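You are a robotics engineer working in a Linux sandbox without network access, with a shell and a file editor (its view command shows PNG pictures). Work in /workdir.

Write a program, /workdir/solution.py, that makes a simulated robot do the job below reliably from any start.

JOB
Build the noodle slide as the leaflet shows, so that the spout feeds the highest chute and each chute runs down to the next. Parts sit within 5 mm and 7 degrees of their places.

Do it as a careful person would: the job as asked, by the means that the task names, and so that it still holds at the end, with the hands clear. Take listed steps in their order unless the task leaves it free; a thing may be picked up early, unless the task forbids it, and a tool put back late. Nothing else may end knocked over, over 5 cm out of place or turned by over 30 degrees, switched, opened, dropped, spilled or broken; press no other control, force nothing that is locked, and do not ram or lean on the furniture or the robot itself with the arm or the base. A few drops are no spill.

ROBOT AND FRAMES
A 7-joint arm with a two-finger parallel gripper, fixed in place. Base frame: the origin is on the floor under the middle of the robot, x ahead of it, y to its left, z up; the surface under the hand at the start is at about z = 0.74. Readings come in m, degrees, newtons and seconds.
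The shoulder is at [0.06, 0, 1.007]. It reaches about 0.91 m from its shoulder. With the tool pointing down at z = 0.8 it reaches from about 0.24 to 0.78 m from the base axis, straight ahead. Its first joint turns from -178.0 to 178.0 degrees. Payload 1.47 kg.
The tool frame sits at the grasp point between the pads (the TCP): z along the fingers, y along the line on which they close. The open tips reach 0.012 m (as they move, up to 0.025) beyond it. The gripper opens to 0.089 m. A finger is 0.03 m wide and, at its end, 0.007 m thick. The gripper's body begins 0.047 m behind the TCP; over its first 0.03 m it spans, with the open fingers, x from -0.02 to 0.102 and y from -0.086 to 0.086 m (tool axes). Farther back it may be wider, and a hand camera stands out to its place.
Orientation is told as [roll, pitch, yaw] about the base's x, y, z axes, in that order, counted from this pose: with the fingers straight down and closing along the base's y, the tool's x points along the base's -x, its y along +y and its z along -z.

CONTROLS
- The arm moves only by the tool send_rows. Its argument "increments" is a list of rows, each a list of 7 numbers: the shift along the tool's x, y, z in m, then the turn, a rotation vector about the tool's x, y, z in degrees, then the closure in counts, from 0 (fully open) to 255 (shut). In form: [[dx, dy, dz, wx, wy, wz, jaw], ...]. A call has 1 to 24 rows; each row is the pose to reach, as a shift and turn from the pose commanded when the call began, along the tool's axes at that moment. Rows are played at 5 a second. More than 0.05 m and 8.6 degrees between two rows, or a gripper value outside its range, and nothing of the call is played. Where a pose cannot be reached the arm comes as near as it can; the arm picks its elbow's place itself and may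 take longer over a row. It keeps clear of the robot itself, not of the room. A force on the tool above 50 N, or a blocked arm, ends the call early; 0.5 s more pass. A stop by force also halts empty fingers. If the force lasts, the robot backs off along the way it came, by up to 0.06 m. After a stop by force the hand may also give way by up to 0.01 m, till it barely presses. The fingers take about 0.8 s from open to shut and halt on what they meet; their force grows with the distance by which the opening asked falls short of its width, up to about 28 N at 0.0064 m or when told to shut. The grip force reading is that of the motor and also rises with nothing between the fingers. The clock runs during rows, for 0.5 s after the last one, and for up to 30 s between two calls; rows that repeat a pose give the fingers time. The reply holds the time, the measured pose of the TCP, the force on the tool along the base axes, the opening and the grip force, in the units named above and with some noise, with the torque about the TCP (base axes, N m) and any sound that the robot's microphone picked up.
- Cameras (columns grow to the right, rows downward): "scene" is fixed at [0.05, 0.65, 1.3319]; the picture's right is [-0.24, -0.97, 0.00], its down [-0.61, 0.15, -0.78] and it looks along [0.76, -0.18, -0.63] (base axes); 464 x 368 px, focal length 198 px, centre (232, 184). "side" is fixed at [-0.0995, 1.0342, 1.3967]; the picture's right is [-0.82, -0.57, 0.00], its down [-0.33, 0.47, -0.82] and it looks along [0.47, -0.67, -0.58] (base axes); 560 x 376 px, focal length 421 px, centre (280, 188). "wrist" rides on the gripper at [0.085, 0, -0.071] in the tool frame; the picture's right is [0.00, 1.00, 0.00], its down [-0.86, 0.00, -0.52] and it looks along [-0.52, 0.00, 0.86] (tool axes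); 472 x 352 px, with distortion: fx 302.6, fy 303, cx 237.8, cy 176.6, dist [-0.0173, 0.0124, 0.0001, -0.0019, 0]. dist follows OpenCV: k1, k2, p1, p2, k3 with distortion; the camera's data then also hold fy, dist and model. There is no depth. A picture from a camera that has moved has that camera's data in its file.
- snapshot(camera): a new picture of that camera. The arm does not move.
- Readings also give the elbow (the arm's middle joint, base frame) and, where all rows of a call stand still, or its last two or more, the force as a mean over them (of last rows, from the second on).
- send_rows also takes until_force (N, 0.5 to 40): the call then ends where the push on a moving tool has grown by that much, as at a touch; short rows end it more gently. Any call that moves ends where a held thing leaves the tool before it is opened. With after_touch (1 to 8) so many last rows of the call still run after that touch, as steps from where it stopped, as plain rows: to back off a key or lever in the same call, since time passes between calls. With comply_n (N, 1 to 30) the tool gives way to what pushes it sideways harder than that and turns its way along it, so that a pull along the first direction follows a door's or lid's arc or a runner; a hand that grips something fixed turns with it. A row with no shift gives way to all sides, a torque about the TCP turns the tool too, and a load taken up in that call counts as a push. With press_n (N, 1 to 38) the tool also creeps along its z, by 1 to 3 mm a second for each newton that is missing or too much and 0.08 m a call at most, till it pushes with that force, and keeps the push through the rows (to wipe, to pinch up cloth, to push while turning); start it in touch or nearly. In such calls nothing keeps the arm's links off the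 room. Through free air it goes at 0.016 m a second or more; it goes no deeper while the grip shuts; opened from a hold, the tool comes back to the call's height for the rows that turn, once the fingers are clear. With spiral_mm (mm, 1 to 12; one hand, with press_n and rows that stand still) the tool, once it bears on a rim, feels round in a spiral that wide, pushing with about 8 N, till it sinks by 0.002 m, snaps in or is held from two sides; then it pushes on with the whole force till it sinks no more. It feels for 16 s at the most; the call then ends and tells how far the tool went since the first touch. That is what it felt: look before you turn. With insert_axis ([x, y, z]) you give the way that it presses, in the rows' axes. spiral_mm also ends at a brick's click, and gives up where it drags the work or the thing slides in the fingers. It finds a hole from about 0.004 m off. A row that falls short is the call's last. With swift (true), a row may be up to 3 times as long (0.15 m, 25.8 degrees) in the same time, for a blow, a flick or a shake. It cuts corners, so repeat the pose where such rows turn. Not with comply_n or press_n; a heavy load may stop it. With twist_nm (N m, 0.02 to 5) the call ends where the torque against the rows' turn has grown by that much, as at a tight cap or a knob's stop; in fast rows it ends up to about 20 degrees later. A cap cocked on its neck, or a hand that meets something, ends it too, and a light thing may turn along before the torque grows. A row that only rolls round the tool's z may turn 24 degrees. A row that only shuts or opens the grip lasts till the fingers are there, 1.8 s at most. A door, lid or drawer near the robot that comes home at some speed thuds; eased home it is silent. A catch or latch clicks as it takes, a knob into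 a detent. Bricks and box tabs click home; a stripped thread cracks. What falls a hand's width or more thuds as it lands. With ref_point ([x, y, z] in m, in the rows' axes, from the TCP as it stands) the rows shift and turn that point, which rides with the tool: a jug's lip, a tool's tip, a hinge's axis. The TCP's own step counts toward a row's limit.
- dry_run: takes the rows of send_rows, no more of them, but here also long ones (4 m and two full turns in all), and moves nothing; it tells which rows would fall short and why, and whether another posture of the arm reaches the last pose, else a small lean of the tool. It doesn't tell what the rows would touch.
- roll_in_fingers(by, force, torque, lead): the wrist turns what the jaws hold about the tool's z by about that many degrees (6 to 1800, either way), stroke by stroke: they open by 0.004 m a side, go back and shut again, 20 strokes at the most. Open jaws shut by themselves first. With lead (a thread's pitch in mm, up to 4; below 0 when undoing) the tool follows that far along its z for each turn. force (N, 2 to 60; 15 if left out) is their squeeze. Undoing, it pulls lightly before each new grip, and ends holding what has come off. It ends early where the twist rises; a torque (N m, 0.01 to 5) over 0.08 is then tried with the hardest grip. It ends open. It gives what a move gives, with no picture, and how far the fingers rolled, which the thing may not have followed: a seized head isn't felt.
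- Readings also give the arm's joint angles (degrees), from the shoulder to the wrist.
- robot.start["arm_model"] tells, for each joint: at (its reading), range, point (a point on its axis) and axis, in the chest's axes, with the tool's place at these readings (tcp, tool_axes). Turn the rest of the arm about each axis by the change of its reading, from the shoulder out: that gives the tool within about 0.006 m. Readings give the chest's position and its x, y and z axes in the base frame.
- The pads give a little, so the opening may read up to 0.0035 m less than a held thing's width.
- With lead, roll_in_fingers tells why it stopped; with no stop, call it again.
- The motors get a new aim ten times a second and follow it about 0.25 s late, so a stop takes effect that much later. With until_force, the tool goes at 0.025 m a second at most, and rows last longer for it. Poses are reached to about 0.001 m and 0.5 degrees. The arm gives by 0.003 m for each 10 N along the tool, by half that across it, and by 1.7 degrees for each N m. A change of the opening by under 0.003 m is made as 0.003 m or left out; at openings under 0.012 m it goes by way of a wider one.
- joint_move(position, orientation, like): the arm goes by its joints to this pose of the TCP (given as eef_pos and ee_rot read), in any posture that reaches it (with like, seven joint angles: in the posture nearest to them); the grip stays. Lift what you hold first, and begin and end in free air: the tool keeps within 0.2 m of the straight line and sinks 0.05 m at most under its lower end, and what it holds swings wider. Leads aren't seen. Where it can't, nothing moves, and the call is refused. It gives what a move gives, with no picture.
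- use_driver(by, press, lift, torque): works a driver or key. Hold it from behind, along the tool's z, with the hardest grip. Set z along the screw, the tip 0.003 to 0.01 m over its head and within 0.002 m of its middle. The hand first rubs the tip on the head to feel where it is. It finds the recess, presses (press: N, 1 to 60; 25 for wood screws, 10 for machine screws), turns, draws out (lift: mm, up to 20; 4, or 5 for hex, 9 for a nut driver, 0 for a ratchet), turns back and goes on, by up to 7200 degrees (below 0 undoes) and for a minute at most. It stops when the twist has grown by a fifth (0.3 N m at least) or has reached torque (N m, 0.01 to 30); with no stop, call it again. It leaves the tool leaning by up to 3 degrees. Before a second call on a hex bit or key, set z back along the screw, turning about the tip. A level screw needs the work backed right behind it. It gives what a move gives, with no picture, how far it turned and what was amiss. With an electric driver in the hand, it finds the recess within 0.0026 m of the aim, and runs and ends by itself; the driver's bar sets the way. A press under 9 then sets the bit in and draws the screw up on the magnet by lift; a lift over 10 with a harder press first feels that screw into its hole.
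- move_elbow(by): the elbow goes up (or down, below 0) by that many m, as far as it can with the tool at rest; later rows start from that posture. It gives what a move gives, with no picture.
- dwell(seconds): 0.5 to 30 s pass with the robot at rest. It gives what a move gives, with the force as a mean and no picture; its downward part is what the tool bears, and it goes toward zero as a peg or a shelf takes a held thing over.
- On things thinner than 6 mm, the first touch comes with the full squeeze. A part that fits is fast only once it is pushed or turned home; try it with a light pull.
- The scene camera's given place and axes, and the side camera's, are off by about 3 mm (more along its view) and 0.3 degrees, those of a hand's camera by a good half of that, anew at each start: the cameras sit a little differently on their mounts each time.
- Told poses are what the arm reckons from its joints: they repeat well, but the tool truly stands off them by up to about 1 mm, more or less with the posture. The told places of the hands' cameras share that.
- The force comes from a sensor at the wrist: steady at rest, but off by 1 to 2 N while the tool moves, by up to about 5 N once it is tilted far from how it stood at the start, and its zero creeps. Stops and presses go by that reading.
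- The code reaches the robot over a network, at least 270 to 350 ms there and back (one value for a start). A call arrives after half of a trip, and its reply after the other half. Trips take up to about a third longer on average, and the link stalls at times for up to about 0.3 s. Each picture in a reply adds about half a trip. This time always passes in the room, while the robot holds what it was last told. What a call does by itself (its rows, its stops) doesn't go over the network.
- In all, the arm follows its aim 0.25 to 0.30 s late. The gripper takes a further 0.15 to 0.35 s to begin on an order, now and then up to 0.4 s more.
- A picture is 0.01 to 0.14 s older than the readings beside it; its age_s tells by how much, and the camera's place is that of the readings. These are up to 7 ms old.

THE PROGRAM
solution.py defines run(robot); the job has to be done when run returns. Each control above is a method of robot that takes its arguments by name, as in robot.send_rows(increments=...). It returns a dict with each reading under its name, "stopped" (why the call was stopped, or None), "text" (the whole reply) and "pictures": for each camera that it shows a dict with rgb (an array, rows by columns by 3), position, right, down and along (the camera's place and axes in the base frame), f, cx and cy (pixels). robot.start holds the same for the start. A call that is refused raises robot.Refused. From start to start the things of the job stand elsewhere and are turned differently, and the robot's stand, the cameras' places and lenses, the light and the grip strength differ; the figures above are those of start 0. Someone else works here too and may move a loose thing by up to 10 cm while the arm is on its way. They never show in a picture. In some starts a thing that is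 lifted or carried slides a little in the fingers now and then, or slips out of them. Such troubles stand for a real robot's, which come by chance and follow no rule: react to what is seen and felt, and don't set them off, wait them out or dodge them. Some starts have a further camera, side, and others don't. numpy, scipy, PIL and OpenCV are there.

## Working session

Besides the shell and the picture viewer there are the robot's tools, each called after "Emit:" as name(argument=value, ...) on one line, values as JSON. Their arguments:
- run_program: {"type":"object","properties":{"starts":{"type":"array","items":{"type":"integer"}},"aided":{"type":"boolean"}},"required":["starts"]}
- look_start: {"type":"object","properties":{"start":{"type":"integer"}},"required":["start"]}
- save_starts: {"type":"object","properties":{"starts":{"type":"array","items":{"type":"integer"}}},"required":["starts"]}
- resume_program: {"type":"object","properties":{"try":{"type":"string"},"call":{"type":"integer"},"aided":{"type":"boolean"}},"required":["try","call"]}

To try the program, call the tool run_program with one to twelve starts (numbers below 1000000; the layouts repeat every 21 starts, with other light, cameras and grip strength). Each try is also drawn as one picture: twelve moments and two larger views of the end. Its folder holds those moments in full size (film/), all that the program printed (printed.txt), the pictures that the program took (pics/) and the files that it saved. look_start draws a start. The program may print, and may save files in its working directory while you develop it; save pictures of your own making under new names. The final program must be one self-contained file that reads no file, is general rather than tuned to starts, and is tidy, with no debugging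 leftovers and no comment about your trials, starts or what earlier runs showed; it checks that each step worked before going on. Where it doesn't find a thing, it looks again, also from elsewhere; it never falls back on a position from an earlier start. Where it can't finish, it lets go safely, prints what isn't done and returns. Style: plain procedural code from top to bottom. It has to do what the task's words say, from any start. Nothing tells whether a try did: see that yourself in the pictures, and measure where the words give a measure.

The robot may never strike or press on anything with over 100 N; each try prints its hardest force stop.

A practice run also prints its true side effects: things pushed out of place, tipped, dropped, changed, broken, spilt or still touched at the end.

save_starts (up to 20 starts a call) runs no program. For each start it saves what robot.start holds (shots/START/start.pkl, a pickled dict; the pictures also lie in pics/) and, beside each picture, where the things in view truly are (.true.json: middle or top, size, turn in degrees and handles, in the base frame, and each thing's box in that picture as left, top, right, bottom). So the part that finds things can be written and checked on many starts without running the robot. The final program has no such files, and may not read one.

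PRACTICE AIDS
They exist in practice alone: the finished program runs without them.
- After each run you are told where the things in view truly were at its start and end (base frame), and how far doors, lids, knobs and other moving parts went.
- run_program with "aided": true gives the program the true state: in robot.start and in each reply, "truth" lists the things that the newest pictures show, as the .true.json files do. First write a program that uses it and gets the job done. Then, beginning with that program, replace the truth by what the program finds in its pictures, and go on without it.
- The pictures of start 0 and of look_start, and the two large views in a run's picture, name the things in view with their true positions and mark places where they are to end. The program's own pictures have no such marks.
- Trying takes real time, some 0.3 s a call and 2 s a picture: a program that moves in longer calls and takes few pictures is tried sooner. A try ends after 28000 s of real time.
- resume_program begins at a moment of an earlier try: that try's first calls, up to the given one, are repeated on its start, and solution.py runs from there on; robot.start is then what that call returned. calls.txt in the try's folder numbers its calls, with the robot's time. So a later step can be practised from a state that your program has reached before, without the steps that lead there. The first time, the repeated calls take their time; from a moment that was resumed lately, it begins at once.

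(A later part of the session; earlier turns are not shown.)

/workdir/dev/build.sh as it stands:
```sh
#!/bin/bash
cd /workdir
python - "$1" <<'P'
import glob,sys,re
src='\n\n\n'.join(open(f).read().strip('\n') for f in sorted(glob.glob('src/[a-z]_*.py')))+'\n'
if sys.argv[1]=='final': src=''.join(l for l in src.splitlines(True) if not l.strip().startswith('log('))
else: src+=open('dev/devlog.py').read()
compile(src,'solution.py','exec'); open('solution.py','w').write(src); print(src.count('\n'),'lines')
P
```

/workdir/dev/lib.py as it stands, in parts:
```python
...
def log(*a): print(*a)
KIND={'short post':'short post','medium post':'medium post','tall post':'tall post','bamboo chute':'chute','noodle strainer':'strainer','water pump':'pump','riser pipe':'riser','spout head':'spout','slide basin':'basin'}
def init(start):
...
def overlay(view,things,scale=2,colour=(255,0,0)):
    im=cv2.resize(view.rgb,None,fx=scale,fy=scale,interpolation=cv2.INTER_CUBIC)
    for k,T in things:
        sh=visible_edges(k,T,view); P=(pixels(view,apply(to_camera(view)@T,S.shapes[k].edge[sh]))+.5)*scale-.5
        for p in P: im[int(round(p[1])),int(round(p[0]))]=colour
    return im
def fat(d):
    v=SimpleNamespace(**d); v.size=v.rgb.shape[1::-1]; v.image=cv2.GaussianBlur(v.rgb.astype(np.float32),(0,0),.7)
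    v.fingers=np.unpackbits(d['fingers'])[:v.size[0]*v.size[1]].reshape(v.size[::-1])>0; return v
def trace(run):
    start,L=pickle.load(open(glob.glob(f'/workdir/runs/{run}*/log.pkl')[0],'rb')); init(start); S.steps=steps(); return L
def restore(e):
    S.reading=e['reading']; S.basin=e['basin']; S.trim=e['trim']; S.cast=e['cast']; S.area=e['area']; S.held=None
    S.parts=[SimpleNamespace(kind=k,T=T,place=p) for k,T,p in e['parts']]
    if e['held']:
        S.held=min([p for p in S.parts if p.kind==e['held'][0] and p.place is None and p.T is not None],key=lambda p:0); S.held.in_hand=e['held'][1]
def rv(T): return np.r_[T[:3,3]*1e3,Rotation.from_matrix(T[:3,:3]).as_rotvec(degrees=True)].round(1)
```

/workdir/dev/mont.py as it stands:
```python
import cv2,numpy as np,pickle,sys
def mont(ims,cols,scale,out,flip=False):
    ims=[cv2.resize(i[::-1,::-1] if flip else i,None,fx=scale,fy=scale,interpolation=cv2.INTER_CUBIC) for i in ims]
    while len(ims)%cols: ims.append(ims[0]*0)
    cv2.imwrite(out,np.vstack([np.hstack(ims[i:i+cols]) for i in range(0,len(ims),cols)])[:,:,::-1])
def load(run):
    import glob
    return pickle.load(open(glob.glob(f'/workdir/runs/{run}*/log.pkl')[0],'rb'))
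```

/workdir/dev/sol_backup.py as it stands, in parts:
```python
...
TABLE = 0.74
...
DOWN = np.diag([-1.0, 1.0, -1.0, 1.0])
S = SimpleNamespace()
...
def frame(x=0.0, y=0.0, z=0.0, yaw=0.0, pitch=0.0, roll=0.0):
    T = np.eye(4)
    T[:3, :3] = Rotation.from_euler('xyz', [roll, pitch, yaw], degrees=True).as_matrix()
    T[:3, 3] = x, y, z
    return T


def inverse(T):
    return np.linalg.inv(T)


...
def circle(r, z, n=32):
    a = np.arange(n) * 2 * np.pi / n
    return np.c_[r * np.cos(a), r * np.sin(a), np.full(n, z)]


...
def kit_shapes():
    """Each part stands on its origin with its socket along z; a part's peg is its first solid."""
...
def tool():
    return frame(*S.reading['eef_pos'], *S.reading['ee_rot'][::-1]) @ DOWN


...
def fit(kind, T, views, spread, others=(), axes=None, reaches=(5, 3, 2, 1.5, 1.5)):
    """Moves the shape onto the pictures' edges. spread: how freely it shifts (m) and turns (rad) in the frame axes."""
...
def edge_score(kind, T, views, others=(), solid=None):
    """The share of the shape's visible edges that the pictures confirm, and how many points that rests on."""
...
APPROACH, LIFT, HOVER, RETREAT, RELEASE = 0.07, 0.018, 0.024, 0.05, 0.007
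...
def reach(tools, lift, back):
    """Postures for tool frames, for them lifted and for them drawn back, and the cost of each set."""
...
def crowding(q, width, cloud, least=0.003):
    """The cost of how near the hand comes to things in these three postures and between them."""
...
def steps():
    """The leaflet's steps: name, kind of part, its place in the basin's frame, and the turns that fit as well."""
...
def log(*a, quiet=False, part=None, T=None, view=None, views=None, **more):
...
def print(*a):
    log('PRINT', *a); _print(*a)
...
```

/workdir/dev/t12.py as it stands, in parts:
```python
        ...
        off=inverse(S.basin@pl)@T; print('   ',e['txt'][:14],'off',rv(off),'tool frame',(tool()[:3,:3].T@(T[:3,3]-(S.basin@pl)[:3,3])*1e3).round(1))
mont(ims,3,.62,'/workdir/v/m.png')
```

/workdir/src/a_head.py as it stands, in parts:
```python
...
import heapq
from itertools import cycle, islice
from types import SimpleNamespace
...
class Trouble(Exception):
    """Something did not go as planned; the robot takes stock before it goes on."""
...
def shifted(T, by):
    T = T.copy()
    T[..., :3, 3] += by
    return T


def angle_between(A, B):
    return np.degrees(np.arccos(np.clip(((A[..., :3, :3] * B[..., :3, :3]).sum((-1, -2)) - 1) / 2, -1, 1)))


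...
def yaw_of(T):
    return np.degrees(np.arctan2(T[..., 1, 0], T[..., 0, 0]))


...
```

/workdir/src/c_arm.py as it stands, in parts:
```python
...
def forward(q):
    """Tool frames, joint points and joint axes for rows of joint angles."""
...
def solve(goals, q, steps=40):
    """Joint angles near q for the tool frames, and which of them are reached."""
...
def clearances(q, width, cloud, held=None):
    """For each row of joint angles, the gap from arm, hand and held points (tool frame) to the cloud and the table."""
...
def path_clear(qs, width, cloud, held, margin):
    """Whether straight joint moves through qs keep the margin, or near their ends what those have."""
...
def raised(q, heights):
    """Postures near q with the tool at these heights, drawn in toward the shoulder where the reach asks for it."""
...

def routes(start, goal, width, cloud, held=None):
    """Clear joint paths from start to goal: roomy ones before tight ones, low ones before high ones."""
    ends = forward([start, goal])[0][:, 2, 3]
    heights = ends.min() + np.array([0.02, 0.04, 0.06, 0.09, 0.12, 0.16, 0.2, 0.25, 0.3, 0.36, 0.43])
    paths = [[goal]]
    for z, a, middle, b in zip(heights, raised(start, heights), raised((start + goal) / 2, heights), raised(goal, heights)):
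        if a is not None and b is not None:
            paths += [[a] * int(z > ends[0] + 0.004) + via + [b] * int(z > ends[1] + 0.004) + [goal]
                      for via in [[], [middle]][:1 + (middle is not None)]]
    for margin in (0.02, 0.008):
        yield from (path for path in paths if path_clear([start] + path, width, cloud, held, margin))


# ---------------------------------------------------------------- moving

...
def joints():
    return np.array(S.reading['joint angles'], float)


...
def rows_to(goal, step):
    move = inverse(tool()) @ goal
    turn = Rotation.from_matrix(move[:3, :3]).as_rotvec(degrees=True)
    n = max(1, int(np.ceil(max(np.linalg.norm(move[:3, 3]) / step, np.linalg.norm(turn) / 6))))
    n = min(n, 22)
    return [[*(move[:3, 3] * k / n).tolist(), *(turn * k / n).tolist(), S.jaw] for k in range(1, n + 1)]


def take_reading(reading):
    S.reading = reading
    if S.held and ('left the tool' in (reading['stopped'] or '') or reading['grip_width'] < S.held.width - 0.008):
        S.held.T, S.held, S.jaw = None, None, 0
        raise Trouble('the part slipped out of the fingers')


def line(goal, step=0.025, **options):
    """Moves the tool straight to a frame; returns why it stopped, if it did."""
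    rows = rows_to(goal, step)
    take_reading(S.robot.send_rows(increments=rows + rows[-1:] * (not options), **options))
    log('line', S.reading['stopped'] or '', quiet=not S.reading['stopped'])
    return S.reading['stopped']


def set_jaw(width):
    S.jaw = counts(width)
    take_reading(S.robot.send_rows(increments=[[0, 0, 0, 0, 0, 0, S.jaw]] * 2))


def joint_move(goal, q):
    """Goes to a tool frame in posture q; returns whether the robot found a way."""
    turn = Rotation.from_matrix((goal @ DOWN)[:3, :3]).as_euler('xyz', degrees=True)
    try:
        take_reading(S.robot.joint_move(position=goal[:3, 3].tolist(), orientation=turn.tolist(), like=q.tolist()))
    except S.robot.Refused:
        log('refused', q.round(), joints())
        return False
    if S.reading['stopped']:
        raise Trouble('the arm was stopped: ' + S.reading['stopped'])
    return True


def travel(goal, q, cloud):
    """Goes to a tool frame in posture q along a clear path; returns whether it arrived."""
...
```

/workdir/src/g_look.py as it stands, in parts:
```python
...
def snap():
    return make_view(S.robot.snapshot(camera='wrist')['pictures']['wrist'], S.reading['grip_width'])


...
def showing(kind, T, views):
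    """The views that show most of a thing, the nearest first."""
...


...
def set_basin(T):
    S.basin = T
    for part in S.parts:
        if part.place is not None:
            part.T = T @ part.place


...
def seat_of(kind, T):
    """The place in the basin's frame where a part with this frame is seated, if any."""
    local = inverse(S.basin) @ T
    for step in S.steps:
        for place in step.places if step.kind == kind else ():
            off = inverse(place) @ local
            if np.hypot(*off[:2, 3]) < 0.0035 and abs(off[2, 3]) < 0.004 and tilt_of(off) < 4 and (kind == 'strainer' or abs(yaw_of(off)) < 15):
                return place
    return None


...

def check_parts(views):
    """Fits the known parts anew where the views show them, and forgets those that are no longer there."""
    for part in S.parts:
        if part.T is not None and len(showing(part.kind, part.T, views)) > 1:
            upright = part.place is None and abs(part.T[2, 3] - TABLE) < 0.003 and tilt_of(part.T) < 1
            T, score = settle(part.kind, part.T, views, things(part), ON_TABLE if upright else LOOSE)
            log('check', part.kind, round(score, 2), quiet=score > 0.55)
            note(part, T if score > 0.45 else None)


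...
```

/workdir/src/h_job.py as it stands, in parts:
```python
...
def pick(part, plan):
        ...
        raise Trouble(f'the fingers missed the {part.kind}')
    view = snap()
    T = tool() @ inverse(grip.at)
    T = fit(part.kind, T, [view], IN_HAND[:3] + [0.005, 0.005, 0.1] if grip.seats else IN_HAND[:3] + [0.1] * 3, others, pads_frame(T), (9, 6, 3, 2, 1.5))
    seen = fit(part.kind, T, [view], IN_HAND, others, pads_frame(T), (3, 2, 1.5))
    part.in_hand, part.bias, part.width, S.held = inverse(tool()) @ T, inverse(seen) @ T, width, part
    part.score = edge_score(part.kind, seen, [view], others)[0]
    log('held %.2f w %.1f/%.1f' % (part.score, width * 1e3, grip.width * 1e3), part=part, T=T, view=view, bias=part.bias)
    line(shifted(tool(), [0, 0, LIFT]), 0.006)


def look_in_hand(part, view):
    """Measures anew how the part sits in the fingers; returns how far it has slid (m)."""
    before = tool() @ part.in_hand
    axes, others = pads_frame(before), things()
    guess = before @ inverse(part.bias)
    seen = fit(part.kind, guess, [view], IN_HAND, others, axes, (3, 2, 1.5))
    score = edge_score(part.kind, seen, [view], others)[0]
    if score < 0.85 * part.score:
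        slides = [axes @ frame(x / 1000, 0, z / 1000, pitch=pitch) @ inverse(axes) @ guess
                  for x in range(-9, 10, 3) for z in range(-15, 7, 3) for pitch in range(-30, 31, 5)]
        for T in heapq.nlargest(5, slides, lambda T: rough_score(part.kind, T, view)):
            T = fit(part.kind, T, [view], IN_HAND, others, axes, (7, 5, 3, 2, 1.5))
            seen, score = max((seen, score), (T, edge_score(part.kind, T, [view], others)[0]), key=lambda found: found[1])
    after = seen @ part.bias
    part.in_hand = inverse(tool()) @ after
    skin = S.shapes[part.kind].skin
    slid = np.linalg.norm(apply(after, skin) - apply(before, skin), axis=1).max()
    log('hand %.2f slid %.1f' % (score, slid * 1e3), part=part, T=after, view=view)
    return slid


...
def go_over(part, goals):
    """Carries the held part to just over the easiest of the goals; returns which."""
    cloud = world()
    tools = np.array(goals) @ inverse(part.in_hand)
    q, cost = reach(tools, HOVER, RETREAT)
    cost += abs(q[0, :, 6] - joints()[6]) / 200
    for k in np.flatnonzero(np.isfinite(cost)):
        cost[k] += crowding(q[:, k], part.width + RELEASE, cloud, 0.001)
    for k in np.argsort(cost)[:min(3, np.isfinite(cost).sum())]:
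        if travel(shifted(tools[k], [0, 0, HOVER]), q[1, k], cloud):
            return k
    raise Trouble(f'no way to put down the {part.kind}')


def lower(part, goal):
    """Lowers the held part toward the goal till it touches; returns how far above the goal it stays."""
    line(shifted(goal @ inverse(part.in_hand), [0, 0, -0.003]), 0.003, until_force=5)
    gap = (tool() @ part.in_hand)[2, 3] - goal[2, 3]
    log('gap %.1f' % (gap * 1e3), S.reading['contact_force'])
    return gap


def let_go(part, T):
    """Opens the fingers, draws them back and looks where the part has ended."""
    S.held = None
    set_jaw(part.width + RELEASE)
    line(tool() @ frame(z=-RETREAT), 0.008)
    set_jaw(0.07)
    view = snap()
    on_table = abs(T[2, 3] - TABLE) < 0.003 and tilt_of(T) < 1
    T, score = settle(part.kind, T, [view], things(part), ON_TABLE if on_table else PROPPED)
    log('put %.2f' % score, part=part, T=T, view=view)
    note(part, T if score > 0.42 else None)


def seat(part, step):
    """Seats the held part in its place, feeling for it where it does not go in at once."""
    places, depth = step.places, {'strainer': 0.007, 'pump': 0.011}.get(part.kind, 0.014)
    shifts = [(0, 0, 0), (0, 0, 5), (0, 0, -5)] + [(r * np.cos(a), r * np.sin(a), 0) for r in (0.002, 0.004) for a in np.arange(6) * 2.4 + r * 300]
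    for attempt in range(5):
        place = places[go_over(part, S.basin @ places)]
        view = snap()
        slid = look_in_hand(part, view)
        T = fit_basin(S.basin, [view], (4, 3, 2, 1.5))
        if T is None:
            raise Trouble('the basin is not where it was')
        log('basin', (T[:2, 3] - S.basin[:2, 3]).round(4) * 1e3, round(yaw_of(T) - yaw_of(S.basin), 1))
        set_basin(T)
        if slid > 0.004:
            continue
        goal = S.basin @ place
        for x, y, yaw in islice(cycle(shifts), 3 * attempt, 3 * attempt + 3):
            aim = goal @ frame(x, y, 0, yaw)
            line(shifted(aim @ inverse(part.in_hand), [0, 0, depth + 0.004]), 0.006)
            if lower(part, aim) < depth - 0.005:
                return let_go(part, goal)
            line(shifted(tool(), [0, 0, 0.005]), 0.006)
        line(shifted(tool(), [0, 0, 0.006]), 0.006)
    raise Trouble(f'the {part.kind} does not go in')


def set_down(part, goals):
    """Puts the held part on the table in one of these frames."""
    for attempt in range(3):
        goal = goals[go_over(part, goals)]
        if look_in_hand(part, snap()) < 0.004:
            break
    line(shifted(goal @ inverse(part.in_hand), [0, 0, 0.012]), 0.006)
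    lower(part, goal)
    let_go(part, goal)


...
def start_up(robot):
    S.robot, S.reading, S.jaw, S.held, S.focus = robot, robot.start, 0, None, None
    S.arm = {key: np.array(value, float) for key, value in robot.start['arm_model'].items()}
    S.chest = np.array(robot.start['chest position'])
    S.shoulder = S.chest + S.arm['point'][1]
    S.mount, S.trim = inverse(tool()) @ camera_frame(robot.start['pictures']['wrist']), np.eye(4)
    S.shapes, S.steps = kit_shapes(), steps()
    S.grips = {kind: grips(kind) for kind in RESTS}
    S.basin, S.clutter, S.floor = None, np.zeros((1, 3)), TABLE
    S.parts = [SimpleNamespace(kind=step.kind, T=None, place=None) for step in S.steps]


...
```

```bash
cd /workdir && cut -c1-330 runs/016_start10/out.txt | sed 's/stopped in row.*was asked;//'; grep -v "^joint\|^chest\|^elbow\|^truth\|^ft_\|^finger\|^grip" runs/016_start10/text.txt | cut -c1-400 | head -24
```

```text
touch 0.5 0 t152.5 [0.6 0.  4.2] [0.1, 0.1, -168.0] [-0.3, 0.4, 0.2] [([0.479, 0.295, 0.798], -89.0, 0), ([0.545, 0.325, 0.755], -90.0, 0)] |  the commanded pose now lies on the row's line, as far along as the tool got
comply t158.1 [-1.4 -1.  17.6] [0.1, 0.0, -168.0] [-1.6, -0.4, 9.2] [([0.477, 0.295, 0.785], -89.0, 0), ([0.545, 0.325, 0.755], -90.0, 0)] | None
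up t159.8 [-2.3 -0.3  5.1] [0.2, -0.3, -168.0] [-0.2, 0.3, -0.2] [([0.476, 0.294, 0.798], -89.0, 0), ([0.544, 0.325, 0.755], -90.0, 0)] | None
touch 0.5 0 t162.6 [ 0.2 -0.3  4.6] [-0.2, 0.0, -168.0] [-0.6, 0.3, 0.3] [([0.479, 0.295, 0.798], -89.0, 0), ([0.544, 0.325, 0.755], -90.0, 0)] |  the commanded pose now lies on the row's line, as far along as the tool got
spiral t167.0 [-2.4 -1.1 17.5] [0.2, 0.3, -168.4] [-0.5, -0.3, 1.0] [([0.476, 0.295, 0.785], -90.0, 0), ([0.544, 0.325, 0.755], -90.0, 0)] | stopped in row 10: it sank and bears again, or is held from two sides; the commanded pose is now the measured one
up t168.7 [-2.3 -0.8 -0. ] [0.2, 0.3, -168.4] [0.1, 0.3, -0.1] [([0.476, 0.295, 0.803], -90.0, 0), ([0.544, 0.325, 0.755], -90.0, 0)] | None
touch 2 -1.5 t171.6 [ 3.  -1.5  3.8] [-0.1, -0.1, -167.9] [0.1, 0.1, 0.5] [([0.481, 0.297, 0.799], -89.0, 1), ([0.544, 0.325, 0.755], -90.0, 0)] |  the commanded pose now lies on the row's line, as far along as the tool got
comply t177.2 [ 4.5 -2.   3.9] [0.0, -0.4, -167.9] [-0.2, 0.1, 9.3] [([0.482, 0.297, 0.799], -89.0, 1), ([0.544, 0.325, 0.755], -90.0, 0)] | None
up t178.5 [ 3.4 -1.4  4. ] [0.1, -0.5, -168.0] [0.5, 0.6, 3.4] [([0.482, 0.297, 0.799], -89.0, 1), ([0.544, 0.325, 0.755], -90.0, 0)] | None
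touch 2 -1.5 t181.3 [ 1.5 -2.3  4. ] [0.0, 0.1, -168.0] [-0.6, 0.1, 0.6] [([0.48, 0.297, 0.799], -89.0, 1), ([0.544, 0.325, 0.755], -90.0, 0)] |  the commanded pose now lies on the row's line, as far along as the tool got
spiral t186.8 [-1.8 -0.1 17.3] [-0.1, 0.0, -168.3] [-0.4, -0.1, 1.1] [([0.477, 0.294, 0.785], -90.0, 1), ([0.544, 0.325, 0.755], -90.0, 0)] | stopped in row 10: it sank and bears again, or is held from two sides; the commanded pose is now the measured one
up t188.5 [-1.6 -0.7  0.3] [-0.1, 0.0, -168.3] [0.0, 0.4, -0.4] [([0.477, 0.295, 0.802], -90.0, 1), ([0.544, 0.325, 0.755], -90.0, 0)] | None
touch -1.5 0 t191.7 [-1.8 -0.5  6.2] [-0.1, 0.2, -176.1] [0.0, 0.0, 0.4] [([0.477, 0.295, 0.797], -97.0, 1), ([0.544, 0.325, 0.755], -90.0, 0)] |  the commanded pose now lies on the row's line, as far along as the tool got
comply t197.3 [-1.8 -0.7  6.3] [0.2, 0.2, -175.9] [-0.6, 0.0, 7.5] [([0.477, 0.295, 0.796], -97.0, 1), ([0.544, 0.325, 0.755], -90.0, 0)] | None
up t198.8 [-2.7  0.1  5.1] [0.2, 0.0, -176.0] [0.5, 2.2, 1.2] [([0.476, 0.294, 0.798], -97.0, 1), ([0.544, 0.325, 0.755], -90.0, 0)] | None
touch -1.5 0 t201.8 [-1.8 -0.5  6.1] [0.0, 0.1, -176.1] [-0.4, 0.1, 0.7] [([0.477, 0.295, 0.797], -97.0, 1), ([0.544, 0.325, 0.755], -90.0, 0)] |  the commanded pose now lies on the row's line, as far along as the tool got
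spiral t219.2 [-3.5 -0.6 17.4] [0.5, 0.9, -171.6] [0.6, 0.7, 1.1] [([0.476, 0.294, 0.786], -92.0, 3), ([0.543, 0.324, 0.755], -90.0, 0)] | stopped in row 10: it sank and bears again, or is held from two sides; the commanded pose is now the measured one
up t220.8 [-3.  -0.4  0.2] [0.5, 0.8, -171.7] [-0.1, 0.3, -0.4] [([0.476, 0.294, 0.803], -92.0, 3), ([0.542, 0.323, 0.755], -90.0, 0)] | None
time: 152.5
eef_pos: [0.4788, 0.2947, 0.8108]
ee_rot: [0.1, 0.1, -168.0]
contact_force: [-0.3, 0.4, 0.2]
stopped in row 4: the force on the tool changed by as much as was asked; the commanded pose now lies on the row's line, as far along as the tool got

time: 158.1
eef_pos: [0.4767, 0.2953, 0.7974]
ee_rot: [0.1, 0.0, -168.0]
contact_force: [-1.6, -0.4, 9.2]
mean force: [-1.46, 0.15, 5.94]

time: 167.0
eef_pos: [0.4757, 0.2952, 0.7975]
ee_rot: [0.2, 0.3, -168.4]
contact_force: [-0.5, -0.3, 1.0]
mean force: [-1.69, -0.78, 5.64]
the tool went since the first touch: [-0.0019, -0.0007, -0.0122]
stopped in row 10: it sank and bears again, or is held from two sides; the commanded pose is now the measured one

time: 171.6
eef_pos: [0.4808, 0.2967, 0.8112]
ee_rot: [-0.1, -0.1, -167.9]
contact_force: [0.1, 0.1, 0.5]
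```

```bash
cd /workdir
cat > dev/t14.py <<'E'
from lib import *
L=trace('014')
sv=[fat(d) for e in L if e['txt'].split()[1]=='survey' for d in e['views']]
E=[e for e in L if e['txt'].split()[1] in('near','held','hand') and e['kind']=='short post'][:3]
H=frame(.4782,.2946,.815,-168,.1,.1)@DOWN
for e in E[:2]:
    restore(e); v=fat(e['view'])
    for sp in ([.003,.003,.003,0,0,.1],[.003,.003,0,0,0,.1]):
        T0=e['T'].copy(); T0[2,3]=TABLE
        T=fit('short post',T0,[v],sp,reaches=(3,2,1.5,1.5)); print(e['txt'][:12],rv(T),'%.2f'%edge_score('short post',T,[v])[0])
        if e is E[1]:
            ih=inverse(tool())@T; goal=L[[i for i,x in enumerate(L) if x is E[2]][0]+2]['basin']@frame(.030,-.0695,.0132)
            print('   offset',(H[:3,:3].T@((H@ih)[:3,3]-goal[:3,3])*1e3).round(1))
restore(E[1]); a=overlay(fat(E[1]['view']),[('short post',T)],3)
restore(E[2]); b=overlay(fat(E[2]['view']),[('short post',tool()@ih),('basin',S.basin)],3)
mont([a[350:950,400:1050],b[350:950,400:1050]],2,1,'/workdir/v/m.png')
E
cd dev && python t14.py
```

```text
 134 near 0. [611.   83.2 741.6   0.   -0.  -93.3] 0.66
 134 near 0. [610.   83.  740.    0.   -0.  -93.6] 0.62
 141 held 0. [609.6  81.5 740.6   0.1   0.1 -93.5] 0.67
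   offset [  0.6   1.2 -17.5]
 141 held 0. [609.   81.4 740.    0.1   0.1 -93.1] 0.63
   offset [ -0.    1.2 -16.8]
```

View /workdir/v/m.png

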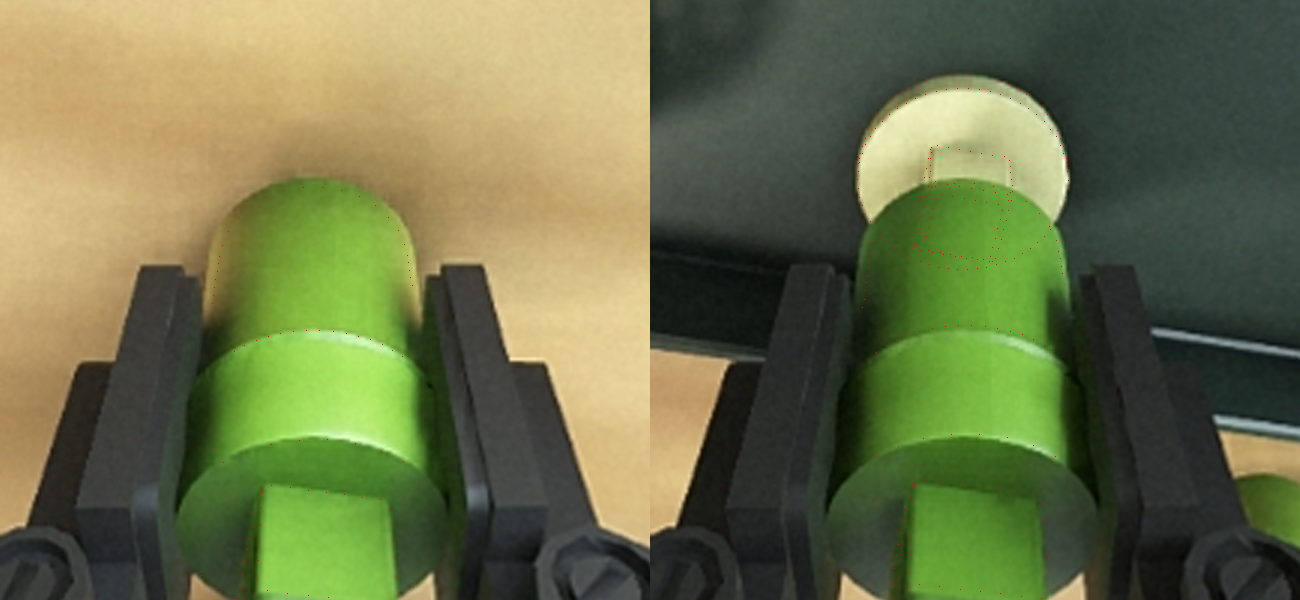

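```bash
cd /workdir && python - <<'E'
import re
def sub(f,a,b):
    s=open(f).read(); assert s.count(a)==1,(f,a,s.count(a)); open(f,'w').write(s.replace(a,b))
f='src/c_arm.py'
s=open(f).read()
a=s.index('def routes('); b=s.index('# ---------------------------------------------------------------- moving')
s=s[:a]+'''def roomier(q, width, cloud, held):
    """The posture a little to the side of q that has most room."""
    T = forward(q)[0][0]
    found, ok = solve(np.array([shifted(T, side) for side in circle(0.03, 0, 12)]), q, 20)
    return found[np.where(ok, list(clearances(found, width, cloud, held)), -1).argmax()] if ok.any() else q


def arches(start, goal):
    """Joint paths from start to goal: the straight one, then ever higher ones."""
    ends = forward([start, goal])[0][:, 2, 3]
    heights = ends.min() + np.array([0.02, 0.04, 0.06, 0.09, 0.12, 0.16, 0.2, 0.25, 0.3, 0.36, 0.43])
    paths = [[goal]]
    for z, a, middle, b in zip(heights, raised(start, heights), raised((start + goal) / 2, heights), raised(goal, heights)):
        if a is not None and b is not None:
            paths += [[a] * int(z > ends[0] + 0.004) + via + [b] * int(z > ends[1] + 0.004) + [goal]
                      for via in [[], [middle]][:1 + (middle is not None)]]
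    return paths


def routes(start, goal, width, cloud, held=None):
    """Clear joint paths from start to goal: roomy ones before tight ones, low ones before high ones."""
    away, entry = roomier(start, width, cloud, held), roomier(goal, width, cloud, held)
    paths = arches(start, goal) + [path + [goal] for path in arches(start, entry)]
    detours = [[away] + path + [goal] for path in arches(away, entry)]
    for margin, options in ((0.03, paths), (0.018, paths), (0.01, paths + detours), (0.005, paths + detours)):
        yield from (path for path in options if path_clear([start] + path, width, cloud, held, margin))


'''+s[b:]
open(f,'w').write(s)
sub(f,"move = inverse(tool()) @ goal","move = inverse(S.aim) @ goal")
sub(f,'''def take_reading(reading):
    S.reading = reading
''','''def take_reading(reading, aim):
    """Keeps the newest reading and the pose that the arm now aims at; notices a lost part."""
    S.reading = reading
    there = not reading['stopped'] and np.linalg.norm((tool() - aim)[:3, 3]) < 0.003 and angle_between(tool(), aim) < 2
    S.aim = aim if there else tool()
''')
sub(f,"(not options), **options))","(not options), **options), goal)")
sub(f,"S.jaw]] * 2))","S.jaw]] * 2), S.aim)")
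sub(f,"like=q.tolist()))","like=q.tolist()), goal)")
f='src/h_job.py'
sub(f,'''    q, cost = reach(tools, HOVER, RETREAT)
    cost += abs(q[0, :, 6] - joints()[6]) / 200
    for k in np.flatnonzero(np.isfinite(cost)):
        cost[k] += crowding(q[:, k], part.width + RELEASE, cloud, 0.001)
    for k in np.argsort(cost)[:min(3, np.isfinite(cost).sum())]:
        if travel(shifted(tools[k], [0, 0, HOVER]), q[1, k], cloud):
            return k
''','''    q, cost = reach(tools, HOVER, RETREAT)
    cost += abs(q[0, :, 6] - joints()[6]) / 200
    for k in np.flatnonzero(np.isfinite(cost)):
        cost[k] += crowding(q[:, k], part.width + RELEASE, cloud, 0.001)
    for k in np.argsort(cost)[:min(3, np.isfinite(cost).sum())]:
        hovers = np.array([shifted(tools[k], [0, 0, HOVER + more]) for more in (0.016, 0.008, 0)])
        over, ok = solve(hovers, q[1, k], 12)
        if travel(hovers[ok.argmax()], over[ok.argmax()], cloud):
            return k
''')
s=open(f).read()
a=s.index('def lower('); b=s.index('def let_go(')
s=s[:a]+'''def gap_under(part, goal):
    return (tool() @ part.in_hand)[2, 3] - goal[2, 3]


def lower(part, goal, height):
    """Brings the held part to this height over the goal, and from there down till it touches."""
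    end = goal @ inverse(part.in_hand)
    line(shifted(end, [0, 0, height + 0.006]), 0.01)
    line(shifted(end, [0, 0, -0.003]), 0.003, until_force=4)
    log('gap %.1f' % (gap_under(part, goal) * 1e3))


def feel_for_seat():
    """Lets the hand search round in a small spiral, pressing lightly downward."""
    down = -tool()[2, :3]
    reading = S.robot.send_rows(increments=[[0, 0, 0, 0, 0, 0, S.jaw]] * 10, press_n=6, spiral_mm=5, insert_axis=down.tolist())
    take_reading(reading, S.aim)
    log('spiral', reading['stopped'])


'''+s[b:]
a=s.index('    shifts = [(0, 0, 0)'); b=s.index('    for attempt in range(5):')
s=s[:a]+s[b:]
a=s.index('        for x, y, yaw in islice(cycle'); b=s.index("    raise Trouble(f'the {part.kind} does not go in')")
s=s[:a]+'''        lower(part, goal @ frame(yaw=(0, 0, 6, -6, 12, -12)[attempt]), depth)
        if depth / 2 < gap_under(part, goal) < depth + 0.004:
            feel_for_seat()
            log('gap %.1f' % (gap_under(part, goal) * 1e3))
        if gap_under(part, goal) < depth / 2:
            return let_go(part, goal)
        line(shifted(tool(), [0, 0, depth + 0.004]), 0.006)
        look_in_hand(part, snap())
'''+s[b:]
s=s.replace('    for attempt in range(5):\n        place','    for attempt in range(6):\n        place')
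s=s.replace('''    line(shifted(goal @ inverse(part.in_hand), [0, 0, 0.012]), 0.006)
    lower(part, goal)
''','''    lower(part, goal, 0.006)
''')
s=s.replace("for z in range(-15, 7, 3) for pitch in range(-30, 31, 5)]","for z in range(-30, 13, 3) for pitch in range(-30, 31, 5)]")
s=s.replace("    S.shapes, S.steps = kit_shapes(), steps()","    S.aim, S.shapes, S.steps = tool(), kit_shapes(), steps()")
s=s.replace("line(shifted(tool(), [0, 0, LIFT]), 0.006)","line(shifted(S.aim, [0, 0, LIFT]), 0.006)").replace("line(tool() @ frame(z=-RETREAT), 0.008)","line(S.aim @ frame(z=-RETREAT), 0.008)")
open(f,'w').write(s)
sub('src/a_head.py','from itertools import cycle, islice','from itertools import islice')
f='src/g_look.py'
sub(f,"""(kind == 'strainer' or abs(yaw_of(off)) < 15)""","""abs(yaw_of(off)) <= (46 if len(step.places) > 1 else 15)""")
sub(f,'''    for part in S.parts:
        if part.T is not None and len(showing(part.kind, part.T, views)) > 1:
''','''    for part in sorted((part for part in S.parts if part.T is not None), key=lambda part: -part.T[2, 3]):
        if not carries(part) and len(showing(part.kind, part.T, views)) > 1:
''')
sub(f,'''def check_parts(''','''def carries(part):
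    """Whether another part is seated on this one."""
    return part.place is not None and any(other.place is not None and np.allclose(other.place[:2, 3], part.place[:2, 3])
                                          and other.place[2, 3] > part.place[2, 3] for other in S.parts)


def check_parts(''')
E
dev/build.sh dev
```

```text
1340 lines
```

Emit:
run_program(starts=[0,1,2,8,9,17], aided=true)

```text
start 0: the program ran to its end; ended at 708 s after 336 calls; force stops 0; side effects: none; picture: runs/017_start0/film.png
truly, at the start (base frame, m): short post middle [0.636, 0.111, 0.772], turned -49.0 degrees; bamboo chute middle [0.325, 0.698, 0.766], turned -62.0 degrees; medium post middle [0.337, 0.078, 0.794], turned 129.0 degrees; bamboo chute middle [0.482, 0.619, 0.766], turned -7.0 degrees; tall post middle [0.513, 0.139, 0.815], turned 102.0 degrees; bamboo chute middle [0.55, 0.718, 0.766], turned -21.0 degrees; noodle strainer middle [0.332, 0.206, 0.764], turned -155.0 degrees; water pump middle [0.51, 0.217, 0.767], turned -139.0 degrees; riser pipe middle [0.438, 0.118, 0.823], turned 2.0 degrees; spout head middle [0.332, 0.4, 0.756], turned -176.0 degrees; plate hoop middle [0.434, -0.015, 0.776], turned -180.0 degrees; plate hoop middle [0.486, -0.015, 0.776], turned -180.0 degrees; plate hoop middle [0.382, -0.015, 0.776], turned -180.0 degrees; plate hoop middle [0.538, -0.015, 0.776], turned -180.0 degrees; plate hoop middle [0.33, -0.015, 0.776], turned -180.0 degrees; plate hoop middle [0.59, -0.015, 0.776], turned -180.0 degrees
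truly, at the end (base frame, m): short post middle [0.427, 0.396, 0.785], turned -90.0 degrees; bamboo chute middle [0.427, 0.395, 0.829], turned 90.0 degrees; medium post middle [0.505, 0.345, 0.806], turned 178.0 degrees; bamboo chute middle [0.506, 0.345, 0.872], turned 176.0 degrees; tall post middle [0.559, 0.425, 0.828], turned 90.0 degrees; bamboo chute middle [0.56, 0.426, 0.915], turned -90.0 degrees; noodle strainer middle [0.436, 0.486, 0.771], turned -157.0 degrees; water pump middle [0.56, 0.527, 0.774], turned -91.0 degrees; riser pipe middle [0.559, 0.526, 0.87], turned -1.0 degrees; spout head middle [0.559, 0.508, 0.955], turned -90.0 degrees; slide basin middle [0.495, 0.425, 0.755], turned -90.0 degrees
the tall post did not stay in its place
no way to take the chute
the chute is not where it was
the noodle slide is built
cpu 102

start 1: the program ran to its end; ended at 353 s after 164 calls; force stops 0; side effects: none; picture: runs/017_start1/film.png
truly, at the start (base frame, m): short post middle [0.637, 0.361, 0.772], turned -99.0 degrees; bamboo chute middle [0.383, 0.617, 0.766], turned -92.0 degrees; medium post middle [0.34, 0.242, 0.794], turned 119.0 degrees; bamboo chute middle [0.314, 0.595, 0.766], turned -86.0 degrees; tall post middle [0.325, 0.1, 0.815], turned -66.0 degrees; bamboo chute middle [0.529, 0.615, 0.766], turned 169.0 degrees; noodle strainer middle [0.335, 0.342, 0.764], turned 119.0 degrees; water pump middle [0.544, 0.056, 0.767], turned -69.0 degrees; riser pipe middle [0.605, 0.166, 0.823], turned -83.0 degrees; spout head middle [0.332, 0.177, 0.756], turned 4.0 degrees; slide basin middle [0.495, 0.375, 0.755], turned -90.0 degrees
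truly, at the end (base frame, m): short post middle [0.42, 0.338, 0.785], turned -91.0 degrees; bamboo chute middle [0.383, 0.617, 0.766], turned -92.0 degrees; medium post middle [0.497, 0.287, 0.806], turned 89.0 degrees; bamboo chute middle [0.314, 0.595, 0.766], turned -86.0 degrees; tall post middle [0.325, 0.1, 0.815], turned -66.0 degrees; bamboo chute middle [0.529, 0.615, 0.766], turned 169.0 degrees; noodle strainer middle [0.431, 0.428, 0.771], turned 25.0 degrees; water pump middle [0.554, 0.468, 0.774], turned -1.0 degrees; riser pipe middle [0.605, 0.166, 0.823], turned -83.0 degrees; spout head middle [0.332, 0.177, 0.756], turned 4.0 degrees; plain divider middle [0.304, 0.842, 0.759], turned -90.0 degrees; short divider middle [0.34, 0.842, 0.759], turned -90.0 degrees; long divider middle [0.376, 0.842, 0.759], turned -90.0 degrees; divider stand middle [0.34, 0.842, 0.746], turned -90.0 degrees; chopstick case middle [0.44, 0.842, 0.751], turned -90.0 degrees; lunch box lid middle [0.545, 0.842, 0.751], turned -90.0 degrees
the short post did not stay in its place
the medium post did not stay in its place
no way to take the medium post
the medium post is not where it was
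the medium post is not where it was
not done: medium post, tall post, chute on the short post, chute on the medium post, chute on the tall post, riser, spout
cpu 55

start 2: the program ran to its end; ended at 683 s after 319 calls; force stops 0; side effects: none; picture: runs/017_start2/film.png
truly, at the start (base frame, m): short post middle [0.284, -0.098, 0.772], turned -41.0 degrees; bamboo chute middle [0.606, 0.172, 0.766], turned 13.0 degrees; medium post middle [0.486, -0.272, 0.794], turned 118.0 degrees; bamboo chute middle [0.764, 0.147, 0.766], turned -114.0 degrees; tall post middle [0.519, -0.377, 0.815], turned 94.0 degrees; bamboo chute middle [0.877, 0.053, 0.766], turned 154.0 degrees; noodle strainer middle [0.515, 0.086, 0.764], turned -160.0 degrees; water pump middle [0.357, -0.125, 0.767], turned -5.0 degrees; riser pipe middle [0.407, -0.327, 0.823], turned -177.0 degrees; spout head middle [0.444, 0.021, 0.756], turned -51.0 degrees; plate hoop middle [0.298, -0.39, 0.776], turned 135.0 degrees; plate hoop middle [0.261, -0.353, 0.776], turned 135.0 degrees; plate hoop middle [0.334, -0.426, 0.776], turned 135.0 degrees; plate hoop middle [0.224, -0.316, 0.776], turned 135.0 degrees; plate hoop middle [0.371, -0.463, 0.776], turned 135.0 degrees; plate hoop middle [0.187, -0.279, 0.776], turned 135.0 degrees
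truly, at the end (base frame, m): short post middle [0.539, -0.06, 0.785], turned -47.0 degrees; bamboo chute middle [0.538, -0.061, 0.829], turned 43.0 degrees; medium post middle [0.556, -0.152, 0.806], turned 134.0 degrees; bamboo chute middle [0.557, -0.153, 0.872], turned 133.0 degrees; tall post middle [0.652, -0.137, 0.828], turned 135.0 degrees; bamboo chute middle [0.653, -0.136, 0.915], turned -137.0 degrees; noodle strainer middle [0.612, -0.006, 0.771], turned -162.0 degrees; water pump middle [0.725, -0.068, 0.774], turned 43.0 degrees; riser pipe middle [0.725, -0.068, 0.87], turned -136.0 degrees; spout head middle [0.46, 0.015, 0.756], turned -20.0 degrees; slide basin middle [0.607, -0.09, 0.755], turned -137.0 degrees
the pump did not stay in its place
the pump did not stay in its place
the fingers missed the spout
the fingers missed the spout
the fingers missed the spout
not done: spout
cpu 69

start 8: the program ran to its end; ended at 845 s after 390 calls; force stops 0; side effects: none; picture: runs/017_start8/film.png
truly, at the start (base frame, m): short post middle [0.27, 0.395, 0.772], turned 90.0 degrees; bamboo chute middle [0.414, 0.53, 0.766], turned 161.0 degrees; medium post middle [0.31, 0.078, 0.794], turned -179.0 degrees; bamboo chute middle [0.286, 0.532, 0.766], turned 86.0 degrees; tall post middle [0.49, 0.038, 0.815], turned -123.0 degrees; bamboo chute middle [0.41, 0.651, 0.766], turned 7.0 degrees; noodle strainer middle [0.29, 0.152, 0.764], turned 3.0 degrees; water pump middle [0.249, 0.277, 0.767], turned 7.0 degrees; riser pipe middle [0.431, 0.101, 0.823], turned -75.0 degrees; spout head middle [0.208, 0.11, 0.756], turned -97.0 degrees; slide basin middle [0.445, 0.325, 0.755], turned -90.0 degrees
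truly, at the end (base frame, m): short post middle [0.377, 0.295, 0.785], turned 90.0 degrees; bamboo chute middle [0.456, 0.245, 0.872], turned -180.0 degrees; medium post middle [0.455, 0.245, 0.806], turned -180.0 degrees; bamboo chute middle [0.377, 0.294, 0.829], turned 90.0 degrees; tall post middle [0.51, 0.325, 0.828], turned -91.0 degrees; bamboo chute middle [0.51, 0.324, 0.915], turned 89.0 degrees; noodle strainer middle [0.388, 0.385, 0.771], turned -88.0 degrees; water pump middle [0.51, 0.426, 0.774], turned 1.0 degrees; riser pipe middle [0.51, 0.426, 0.87], turned 1.0 degrees; spout head middle [0.511, 0.408, 0.955], turned -88.0 degrees; plate hoop middle [0.28, -0.115, 0.776], turned -180.0 degrees; plate hoop middle [0.332, -0.115, 0.776], turned -180.0 degrees; peg tip middle [0.275, -0.24, 0.751], turned 90.0 degrees; plate hoop middle [0.384, -0.115, 0.776], turned -180.0 degrees; peg tip middle [0.275, -0.295, 0.751], turned 90.0 degrees
no way to take the tall post
no tall post in sight
no tall post in sight
no way to take the tall post
no tall post in sight
not done: tall post, chute on the tall post
cpu 124

start 9: the program ran to its end; ended at 403 s after 198 calls; force stops 0; side effects: none; picture: runs/017_start9/film.png
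truly, at the start (base frame, m): short post middle [0.728, 0.201, 0.772], turned 162.0 degrees; bamboo chute middle [0.392, 0.684, 0.766], turned 121.0 degrees; medium post middle [0.427, 0.117, 0.794], turned 43.0 degrees; bamboo chute middle [0.593, 0.632, 0.766], turned -84.0 degrees; tall post middle [0.555, 0.098, 0.815], turned -160.0 degrees; bamboo chute middle [0.526, 0.662, 0.766], turned 92.0 degrees; noodle strainer middle [0.418, 0.411, 0.764], turned -72.0 degrees; water pump middle [0.744, 0.107, 0.767], turned -34.0 degrees; riser pipe middle [0.572, 0.167, 0.823], turned -135.0 degrees; spout head middle [0.466, 0.187, 0.756], turned -36.0 degrees
truly, at the end (base frame, m): short post middle [0.525, 0.332, 0.785], turned 180.0 degrees; bamboo chute middle [0.392, 0.684, 0.766], turned 121.0 degrees; medium post middle [0.427, 0.117, 0.794], turned 43.0 degrees; bamboo chute middle [0.593, 0.632, 0.766], turned -84.0 degrees; tall post middle [0.555, 0.098, 0.815], turned -160.0 degrees; bamboo chute middle [0.526, 0.662, 0.766], turned 92.0 degrees; noodle strainer middle [0.536, 0.422, 0.771], turned -58.0 degrees; water pump middle [0.659, 0.463, 0.774], turned 0.0 degrees; riser pipe middle [0.572, 0.167, 0.823], turned -135.0 degrees; spout head middle [0.466, 0.187, 0.756], turned -36.0 degrees; slide basin middle [0.593, 0.362, 0.755], turned -90.0 degrees; leaflet middle [0.857, 0.458, 0.873], turned -90.0 degrees
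the strainer did not stay in its place
the basin is not where it was
the short post did not stay in its place
no way to take the short post
no way to take the short post
not done: short post, medium post, tall post, chute on the short post, chute on the medium post, chute on the tall post, riser, spout
cpu 57

start 17: the program ran to its end; ended at 1035 s after 466 calls; force stops 0; side effects: none; picture: runs/017_start17/film.png
truly, at the start (base frame, m): short post middle [0.253, -0.448, 0.772], turned -105.0 degrees; bamboo chute middle [0.572, -0.135, 0.766], turned -140.0 degrees; medium post middle [0.386, -0.47, 0.794], turned 171.0 degrees; bamboo chute middle [0.738, -0.152, 0.766], turned -49.0 degrees; tall post middle [0.475, -0.516, 0.815], turned -153.0 degrees; bamboo chute middle [0.861, -0.23, 0.766], turned -134.0 degrees; noodle strainer middle [0.691, -0.009, 0.764], turned -164.0 degrees; water pump middle [0.445, -0.264, 0.767], turned -65.0 degrees; riser pipe middle [0.383, -0.623, 0.823], turned 111.0 degrees; spout head middle [0.319, -0.392, 0.756], turned -175.0 degrees; plain divider middle [0.81, 0.097, 0.759], turned -135.0 degrees; short divider middle [0.836, 0.072, 0.759], turned -135.0 degrees; divider stand middle [0.836, 0.072, 0.746], turned -135.0 degrees; long divider middle [0.861, 0.046, 0.759], turned -135.0 degrees
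truly, at the end (base frame, m): short post middle [0.546, -0.341, 0.785], turned -45.0 degrees; bamboo chute middle [0.546, -0.342, 0.829], turned 45.0 degrees; medium post middle [0.566, -0.432, 0.806], turned -135.0 degrees; bamboo chute middle [0.414, -0.49, 0.766], turned 26.0 degrees; tall post middle [0.661, -0.414, 0.828], turned -135.0 degrees; bamboo chute middle [0.567, -0.432, 0.872], turned 135.0 degrees; noodle strainer middle [0.617, -0.284, 0.771], turned -150.0 degrees; water pump middle [0.732, -0.342, 0.774], turned -45.0 degrees; riser pipe middle [0.383, -0.623, 0.823], turned 111.0 degrees; spout head middle [0.319, -0.392, 0.756], turned -175.0 degrees; plate hoop middle [0.261, -0.636, 0.776], turned 135.0 degrees; plate hoop middle [0.224, -0.599, 0.776], turned 135.0 degrees; plate hoop middle [0.298, -0.673, 0.776], turned 135.0 degrees; plate hoop middle [0.187, -0.562, 0.776], turned 135.0 degrees; plate hoop middle [0.334, -0.709, 0.776], turned 135.0 degrees; slide basin middle [0.615, -0.368, 0.755], turned -135.0 degrees
no chute in sight
no way to take the chute
the chute does not go in
the chute does not go in
the chute does not go in
not done: chute on the tall post, riser, spout
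cpu 92
```

```bash
cd /workdir && cat > dev/tr.sh <<'E'
#!/bin/bash
# tr.sh run_glob from to
grep -v " line\| note .* \(True\|False\)\| basin score 0.[6-9]" /workdir/runs/$1/trace.txt | awk -v a=${2:-0} -v b=${3:-99999} '($1+0>=a && $1+0<=b) || $1=="STOP"' | sed 's/stopped in row [0-9]*: //; s/; the commanded.*//; s/ tilt 0\/0//; s/, /,/g; s/  */ /g' | cut -c1-100
E
chmod +x dev/tr.sh; dev/tr.sh 017_start1; echo; dev/tr.sh 017_start9
```

```text
 57 basin score 0.52 3571
 57 survey
 57 == strainer seat price 1.9 grip 1.0
 74 near 0.65 err [1,-2,1] yaw -30
 81 held 0.57 w 51.1/51.9 err [1,-4,-1] yaw -28
 89 hand 0.51 slid 15.2 err [-3,0,-7] yaw -29 tilt 14/0
 89 basin [-1.8 -0.1] -0.1
 95 hand 0.51 slid 0.5 err [-1,-1,-9] yaw -29 tilt 0/14
 95 basin [0.6 0.2] -0.0
 99 gap -2.7
 105 put 0.52 err [-1,-1,-3] yaw -29 tilt 1/13
 105 == pump seat price 4.4 grip 4.2
 114 near 0.67 err [0,-2,0] yaw -0
 120 held 0.85 w 14.0/14.0 err [0,-1,2] yaw -0
 129 hand 0.82 slid 6.4 err [1,-1,2] yaw -0 tilt 1/1
 129 basin [ 0.4 -0.3] 0.3
 132 hand 0.84 slid 1.4 err [1,-1,2] yaw -1
 132 basin [ 0. -0.1] -0.0
 137 gap 1.6
 144 put 0.70 err [2,-1,3] yaw 0
 144 == short post seat price 1.2 grip 0.0
 150 near 0.53 err [3,-1,0] yaw -1
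 156 held 0.66 w 31.0/31.8 err [3,-2,1] yaw 1
 165 hand 0.70 slid 0.8 err [3,-1,1] yaw 0 tilt 1/0
 165 basin [1.4 1.2] -0.0
 169 gap 10.8
STOP send_rows it sank and bears again,or is held from two sides
 179 spiral it sank and bears again,or is held from two sides
 179 gap 0.6
 184 put 0.51 err [3,0,0] yaw -4
 184 PRINT the short post did not stay in its place
 207 check short post 0.65
 207 check strainer 0.55
 207 check pump 0.68
 207 check chute 0.72
 207 check chute 0.77
 207 check chute 0.67
 207 check riser 0.73
 207 check medium post 0.65
 207 check spout 0.78
 207 check tall post 0.52
 207 stock
 207 == medium post seat price 0.1 grip 0.0
 214 near 0.58 err [1,-2,0] yaw -2
 221 held 0.68 w 31.0/31.8 err [1,-2,1] yaw 0
 229 hand 0.70 slid 0.7 err [1,-2,2] yaw -0
 229 basin [-1.5 0.1] 0.4
 233 gap 12.4
 252 spiral None
 252 gap 1.5
 258 put 0.38 err [5,2,1] yaw -33
 258 note medium post None
 258 PRINT the medium post did not stay in its place
 282 check short post 0.67
 282 check strainer 0.72
 282 check pump 0.68
 282 check chute 0.7
 282 check spout 0.81
 282 check chute 0.66
 282 check riser 0.66
 282 check chute 0.66
 282 check tall post 0.49
 282 stock
 282 PRINT no way to take the medium post
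 306 check medium post 0.33
 306 note medium post None
 306 check short post 0.59
 306 check strainer 0.75
 306 check pump 0.7
 306 check spout 0.76
 306 check chute 0.79
 306 check chute 0.79
 306 check tall post 0.72
 306 stock
 306 == medium post seat price 0.1 grip 0.0
 317 near 0.32 err [0,0,-11] yaw -16 tilt 2/0
 317 note medium post None
 317 PRINT the medium post is not where it was
 340 check short post 0.68
 340 check strainer 0.72
 340 check pump 0.69
 340 check spout 0.82
 340 check riser 0.63
 340 check chute 0.69
 340 check chute 0.68
 340 check tall post 0.69
 340 stock
 340 == medium post seat price 10.9 grip 7.2
 349 near 0.36 err [-186,551,-52] yaw 13 tilt 88/0
 349 note medium post None
 349 PRINT the medium post is not where it was
 353 PRINT not done: medium post,tall post,chute on the short post,chute on the medium post,chute on
 353 end

 56 survey
 56 == strainer seat price 0.6 grip 0.0
 71 near 0.60 err [-1,-3,0] yaw -23
 78 held 0.62 w 52.0/51.9 err [1,-2,1] yaw -24
 85 hand 0.60 slid 2.9 err [-2,-2,0] yaw -25 tilt 1/0
 85 basin [ 0.5 -0.2] -0.1
 89 gap 3.7
 106 spiral None
 106 gap -1.8
 113 put 0.35 err [-2,4,0] yaw -32
 113 note strainer None
 113 PRINT the strainer did not stay in its place
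 138 basin score 0.50 4522
 138 check spout 0.77
 138 check chute 0.78
 138 check tall post 0.76
 138 check chute 0.78
 138 check riser 0.66
 138 check chute 0.77
 138 check short post 0.69
 138 stock
 138 == strainer seat price 0.6 grip 0.0
 148 near 0.70 err [1,-2,2] yaw -27 tilt 1/0
 155 held 0.48 w 51.5/51.9 err [2,0,1] yaw -28 tilt 1/1
 159 hand 0.45 slid 1.3 err [2,0,0] yaw -28 tilt 1/0
 159 basin score 0.31 377
 159 PRINT the basin is not where it was
 164 hand 0.42 slid 0.8 err [1,0,0] yaw -28 tilt 0/1
 169 gap 0.2
 175 put 0.62 err [-1,-2,0] yaw -28
 198 check pump 0.67
 198 check riser 0.68
 198 check chute 0.77
 198 check chute 0.78
 198 check chute 0.79
 198 check short post 0.69
 198 check strainer 0.68
 198 stock
 198 == strainer seat price 0.6 grip 0.0
 204 near 0.63 err [-1,-2,0] yaw -32
 211 held 0.67 w 50.8/51.9 err [-1,-2,1] yaw -34
 217 hand 0.66 slid 1.3 err [-1,-1,1] yaw -33
 217 basin [ 0.5 -0.1] -0.1
 221 gap 4.6
STOP send_rows it sank and bears again,or is held from two sides
 224 spiral it sank and bears again,or is held from two sides
 224 gap -1.1
 230 put 0.66 err [1,-3,2] yaw -32 tilt 1/0
 230 == pump seat price 6.7 grip 5.8
 235 near 0.67 err [0,-2,0] yaw 0
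 242 held 0.76 w 14.0/14.0 err [0,-2,1] yaw -0
 250 hand 0.79 slid 0.5 err [1,-2,2] yaw -1
 250 basin [ 0.6 -0. ] 0.1
 255 gap 0.7
 261 put 0.70 err [0,-3,1] yaw -0
 261 == short post seat price 1.2 grip 0.2
 268 near 0.65 err [-1,-2,0] yaw -1
 275 held 0.72 w 30.4/31.8 err [0,-2,0] yaw 0
 282 hand 0.70 slid 0.8 err [0,-2,0] yaw -0
 282 basin [-0.3 0.3] 0.2
 286 gap 9.9
STOP send_rows it sank and bears again,or is held from two sides
 294 spiral it sank and bears again,or is held from two sides
 294 gap -0.7
 300 put 0.28 err [2,0,1] yaw -42
 300 note short post None
 300 PRINT the short post did not stay in its place
 324 check strainer 0.71
 324 check pump 0.64
 324 check spout 0.82
 324 check riser 0.61
 324 check medium post 0.74
 324 check chute 0.79
 349 check strainer 0.71
 349 check pump 0.64
 349 check spout 0.82
 349 check chute 0.75
 349 check riser 0.62
 349 check chute 0.75
 349 check tall post 0.69
 349 check medium post 0.71
 349 check chute 0.79
 377 check strainer 0.71
 377 check pump 0.64
 377 check chute 0.73
 377 check spout 0.82
 377 check chute 0.77
 377 check medium post 0.69
 377 check riser 0.62
 377 check chute 0.81
 377 check tall post 0.66
 377 stock
 377 PRINT no way to take the short post
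 402 check strainer 0.74
 402 check pump 0.59
 402 check short post 0.54
 402 check chute 0.73
 402 check spout 0.78
 402 check riser 0.69
 402 check chute 0.81
 402 stock
 402 PRINT no way to take the short post
 402 PRINT not done: short post,medium post,tall post,chute on the short post,chute on the medium po
 402 end
```

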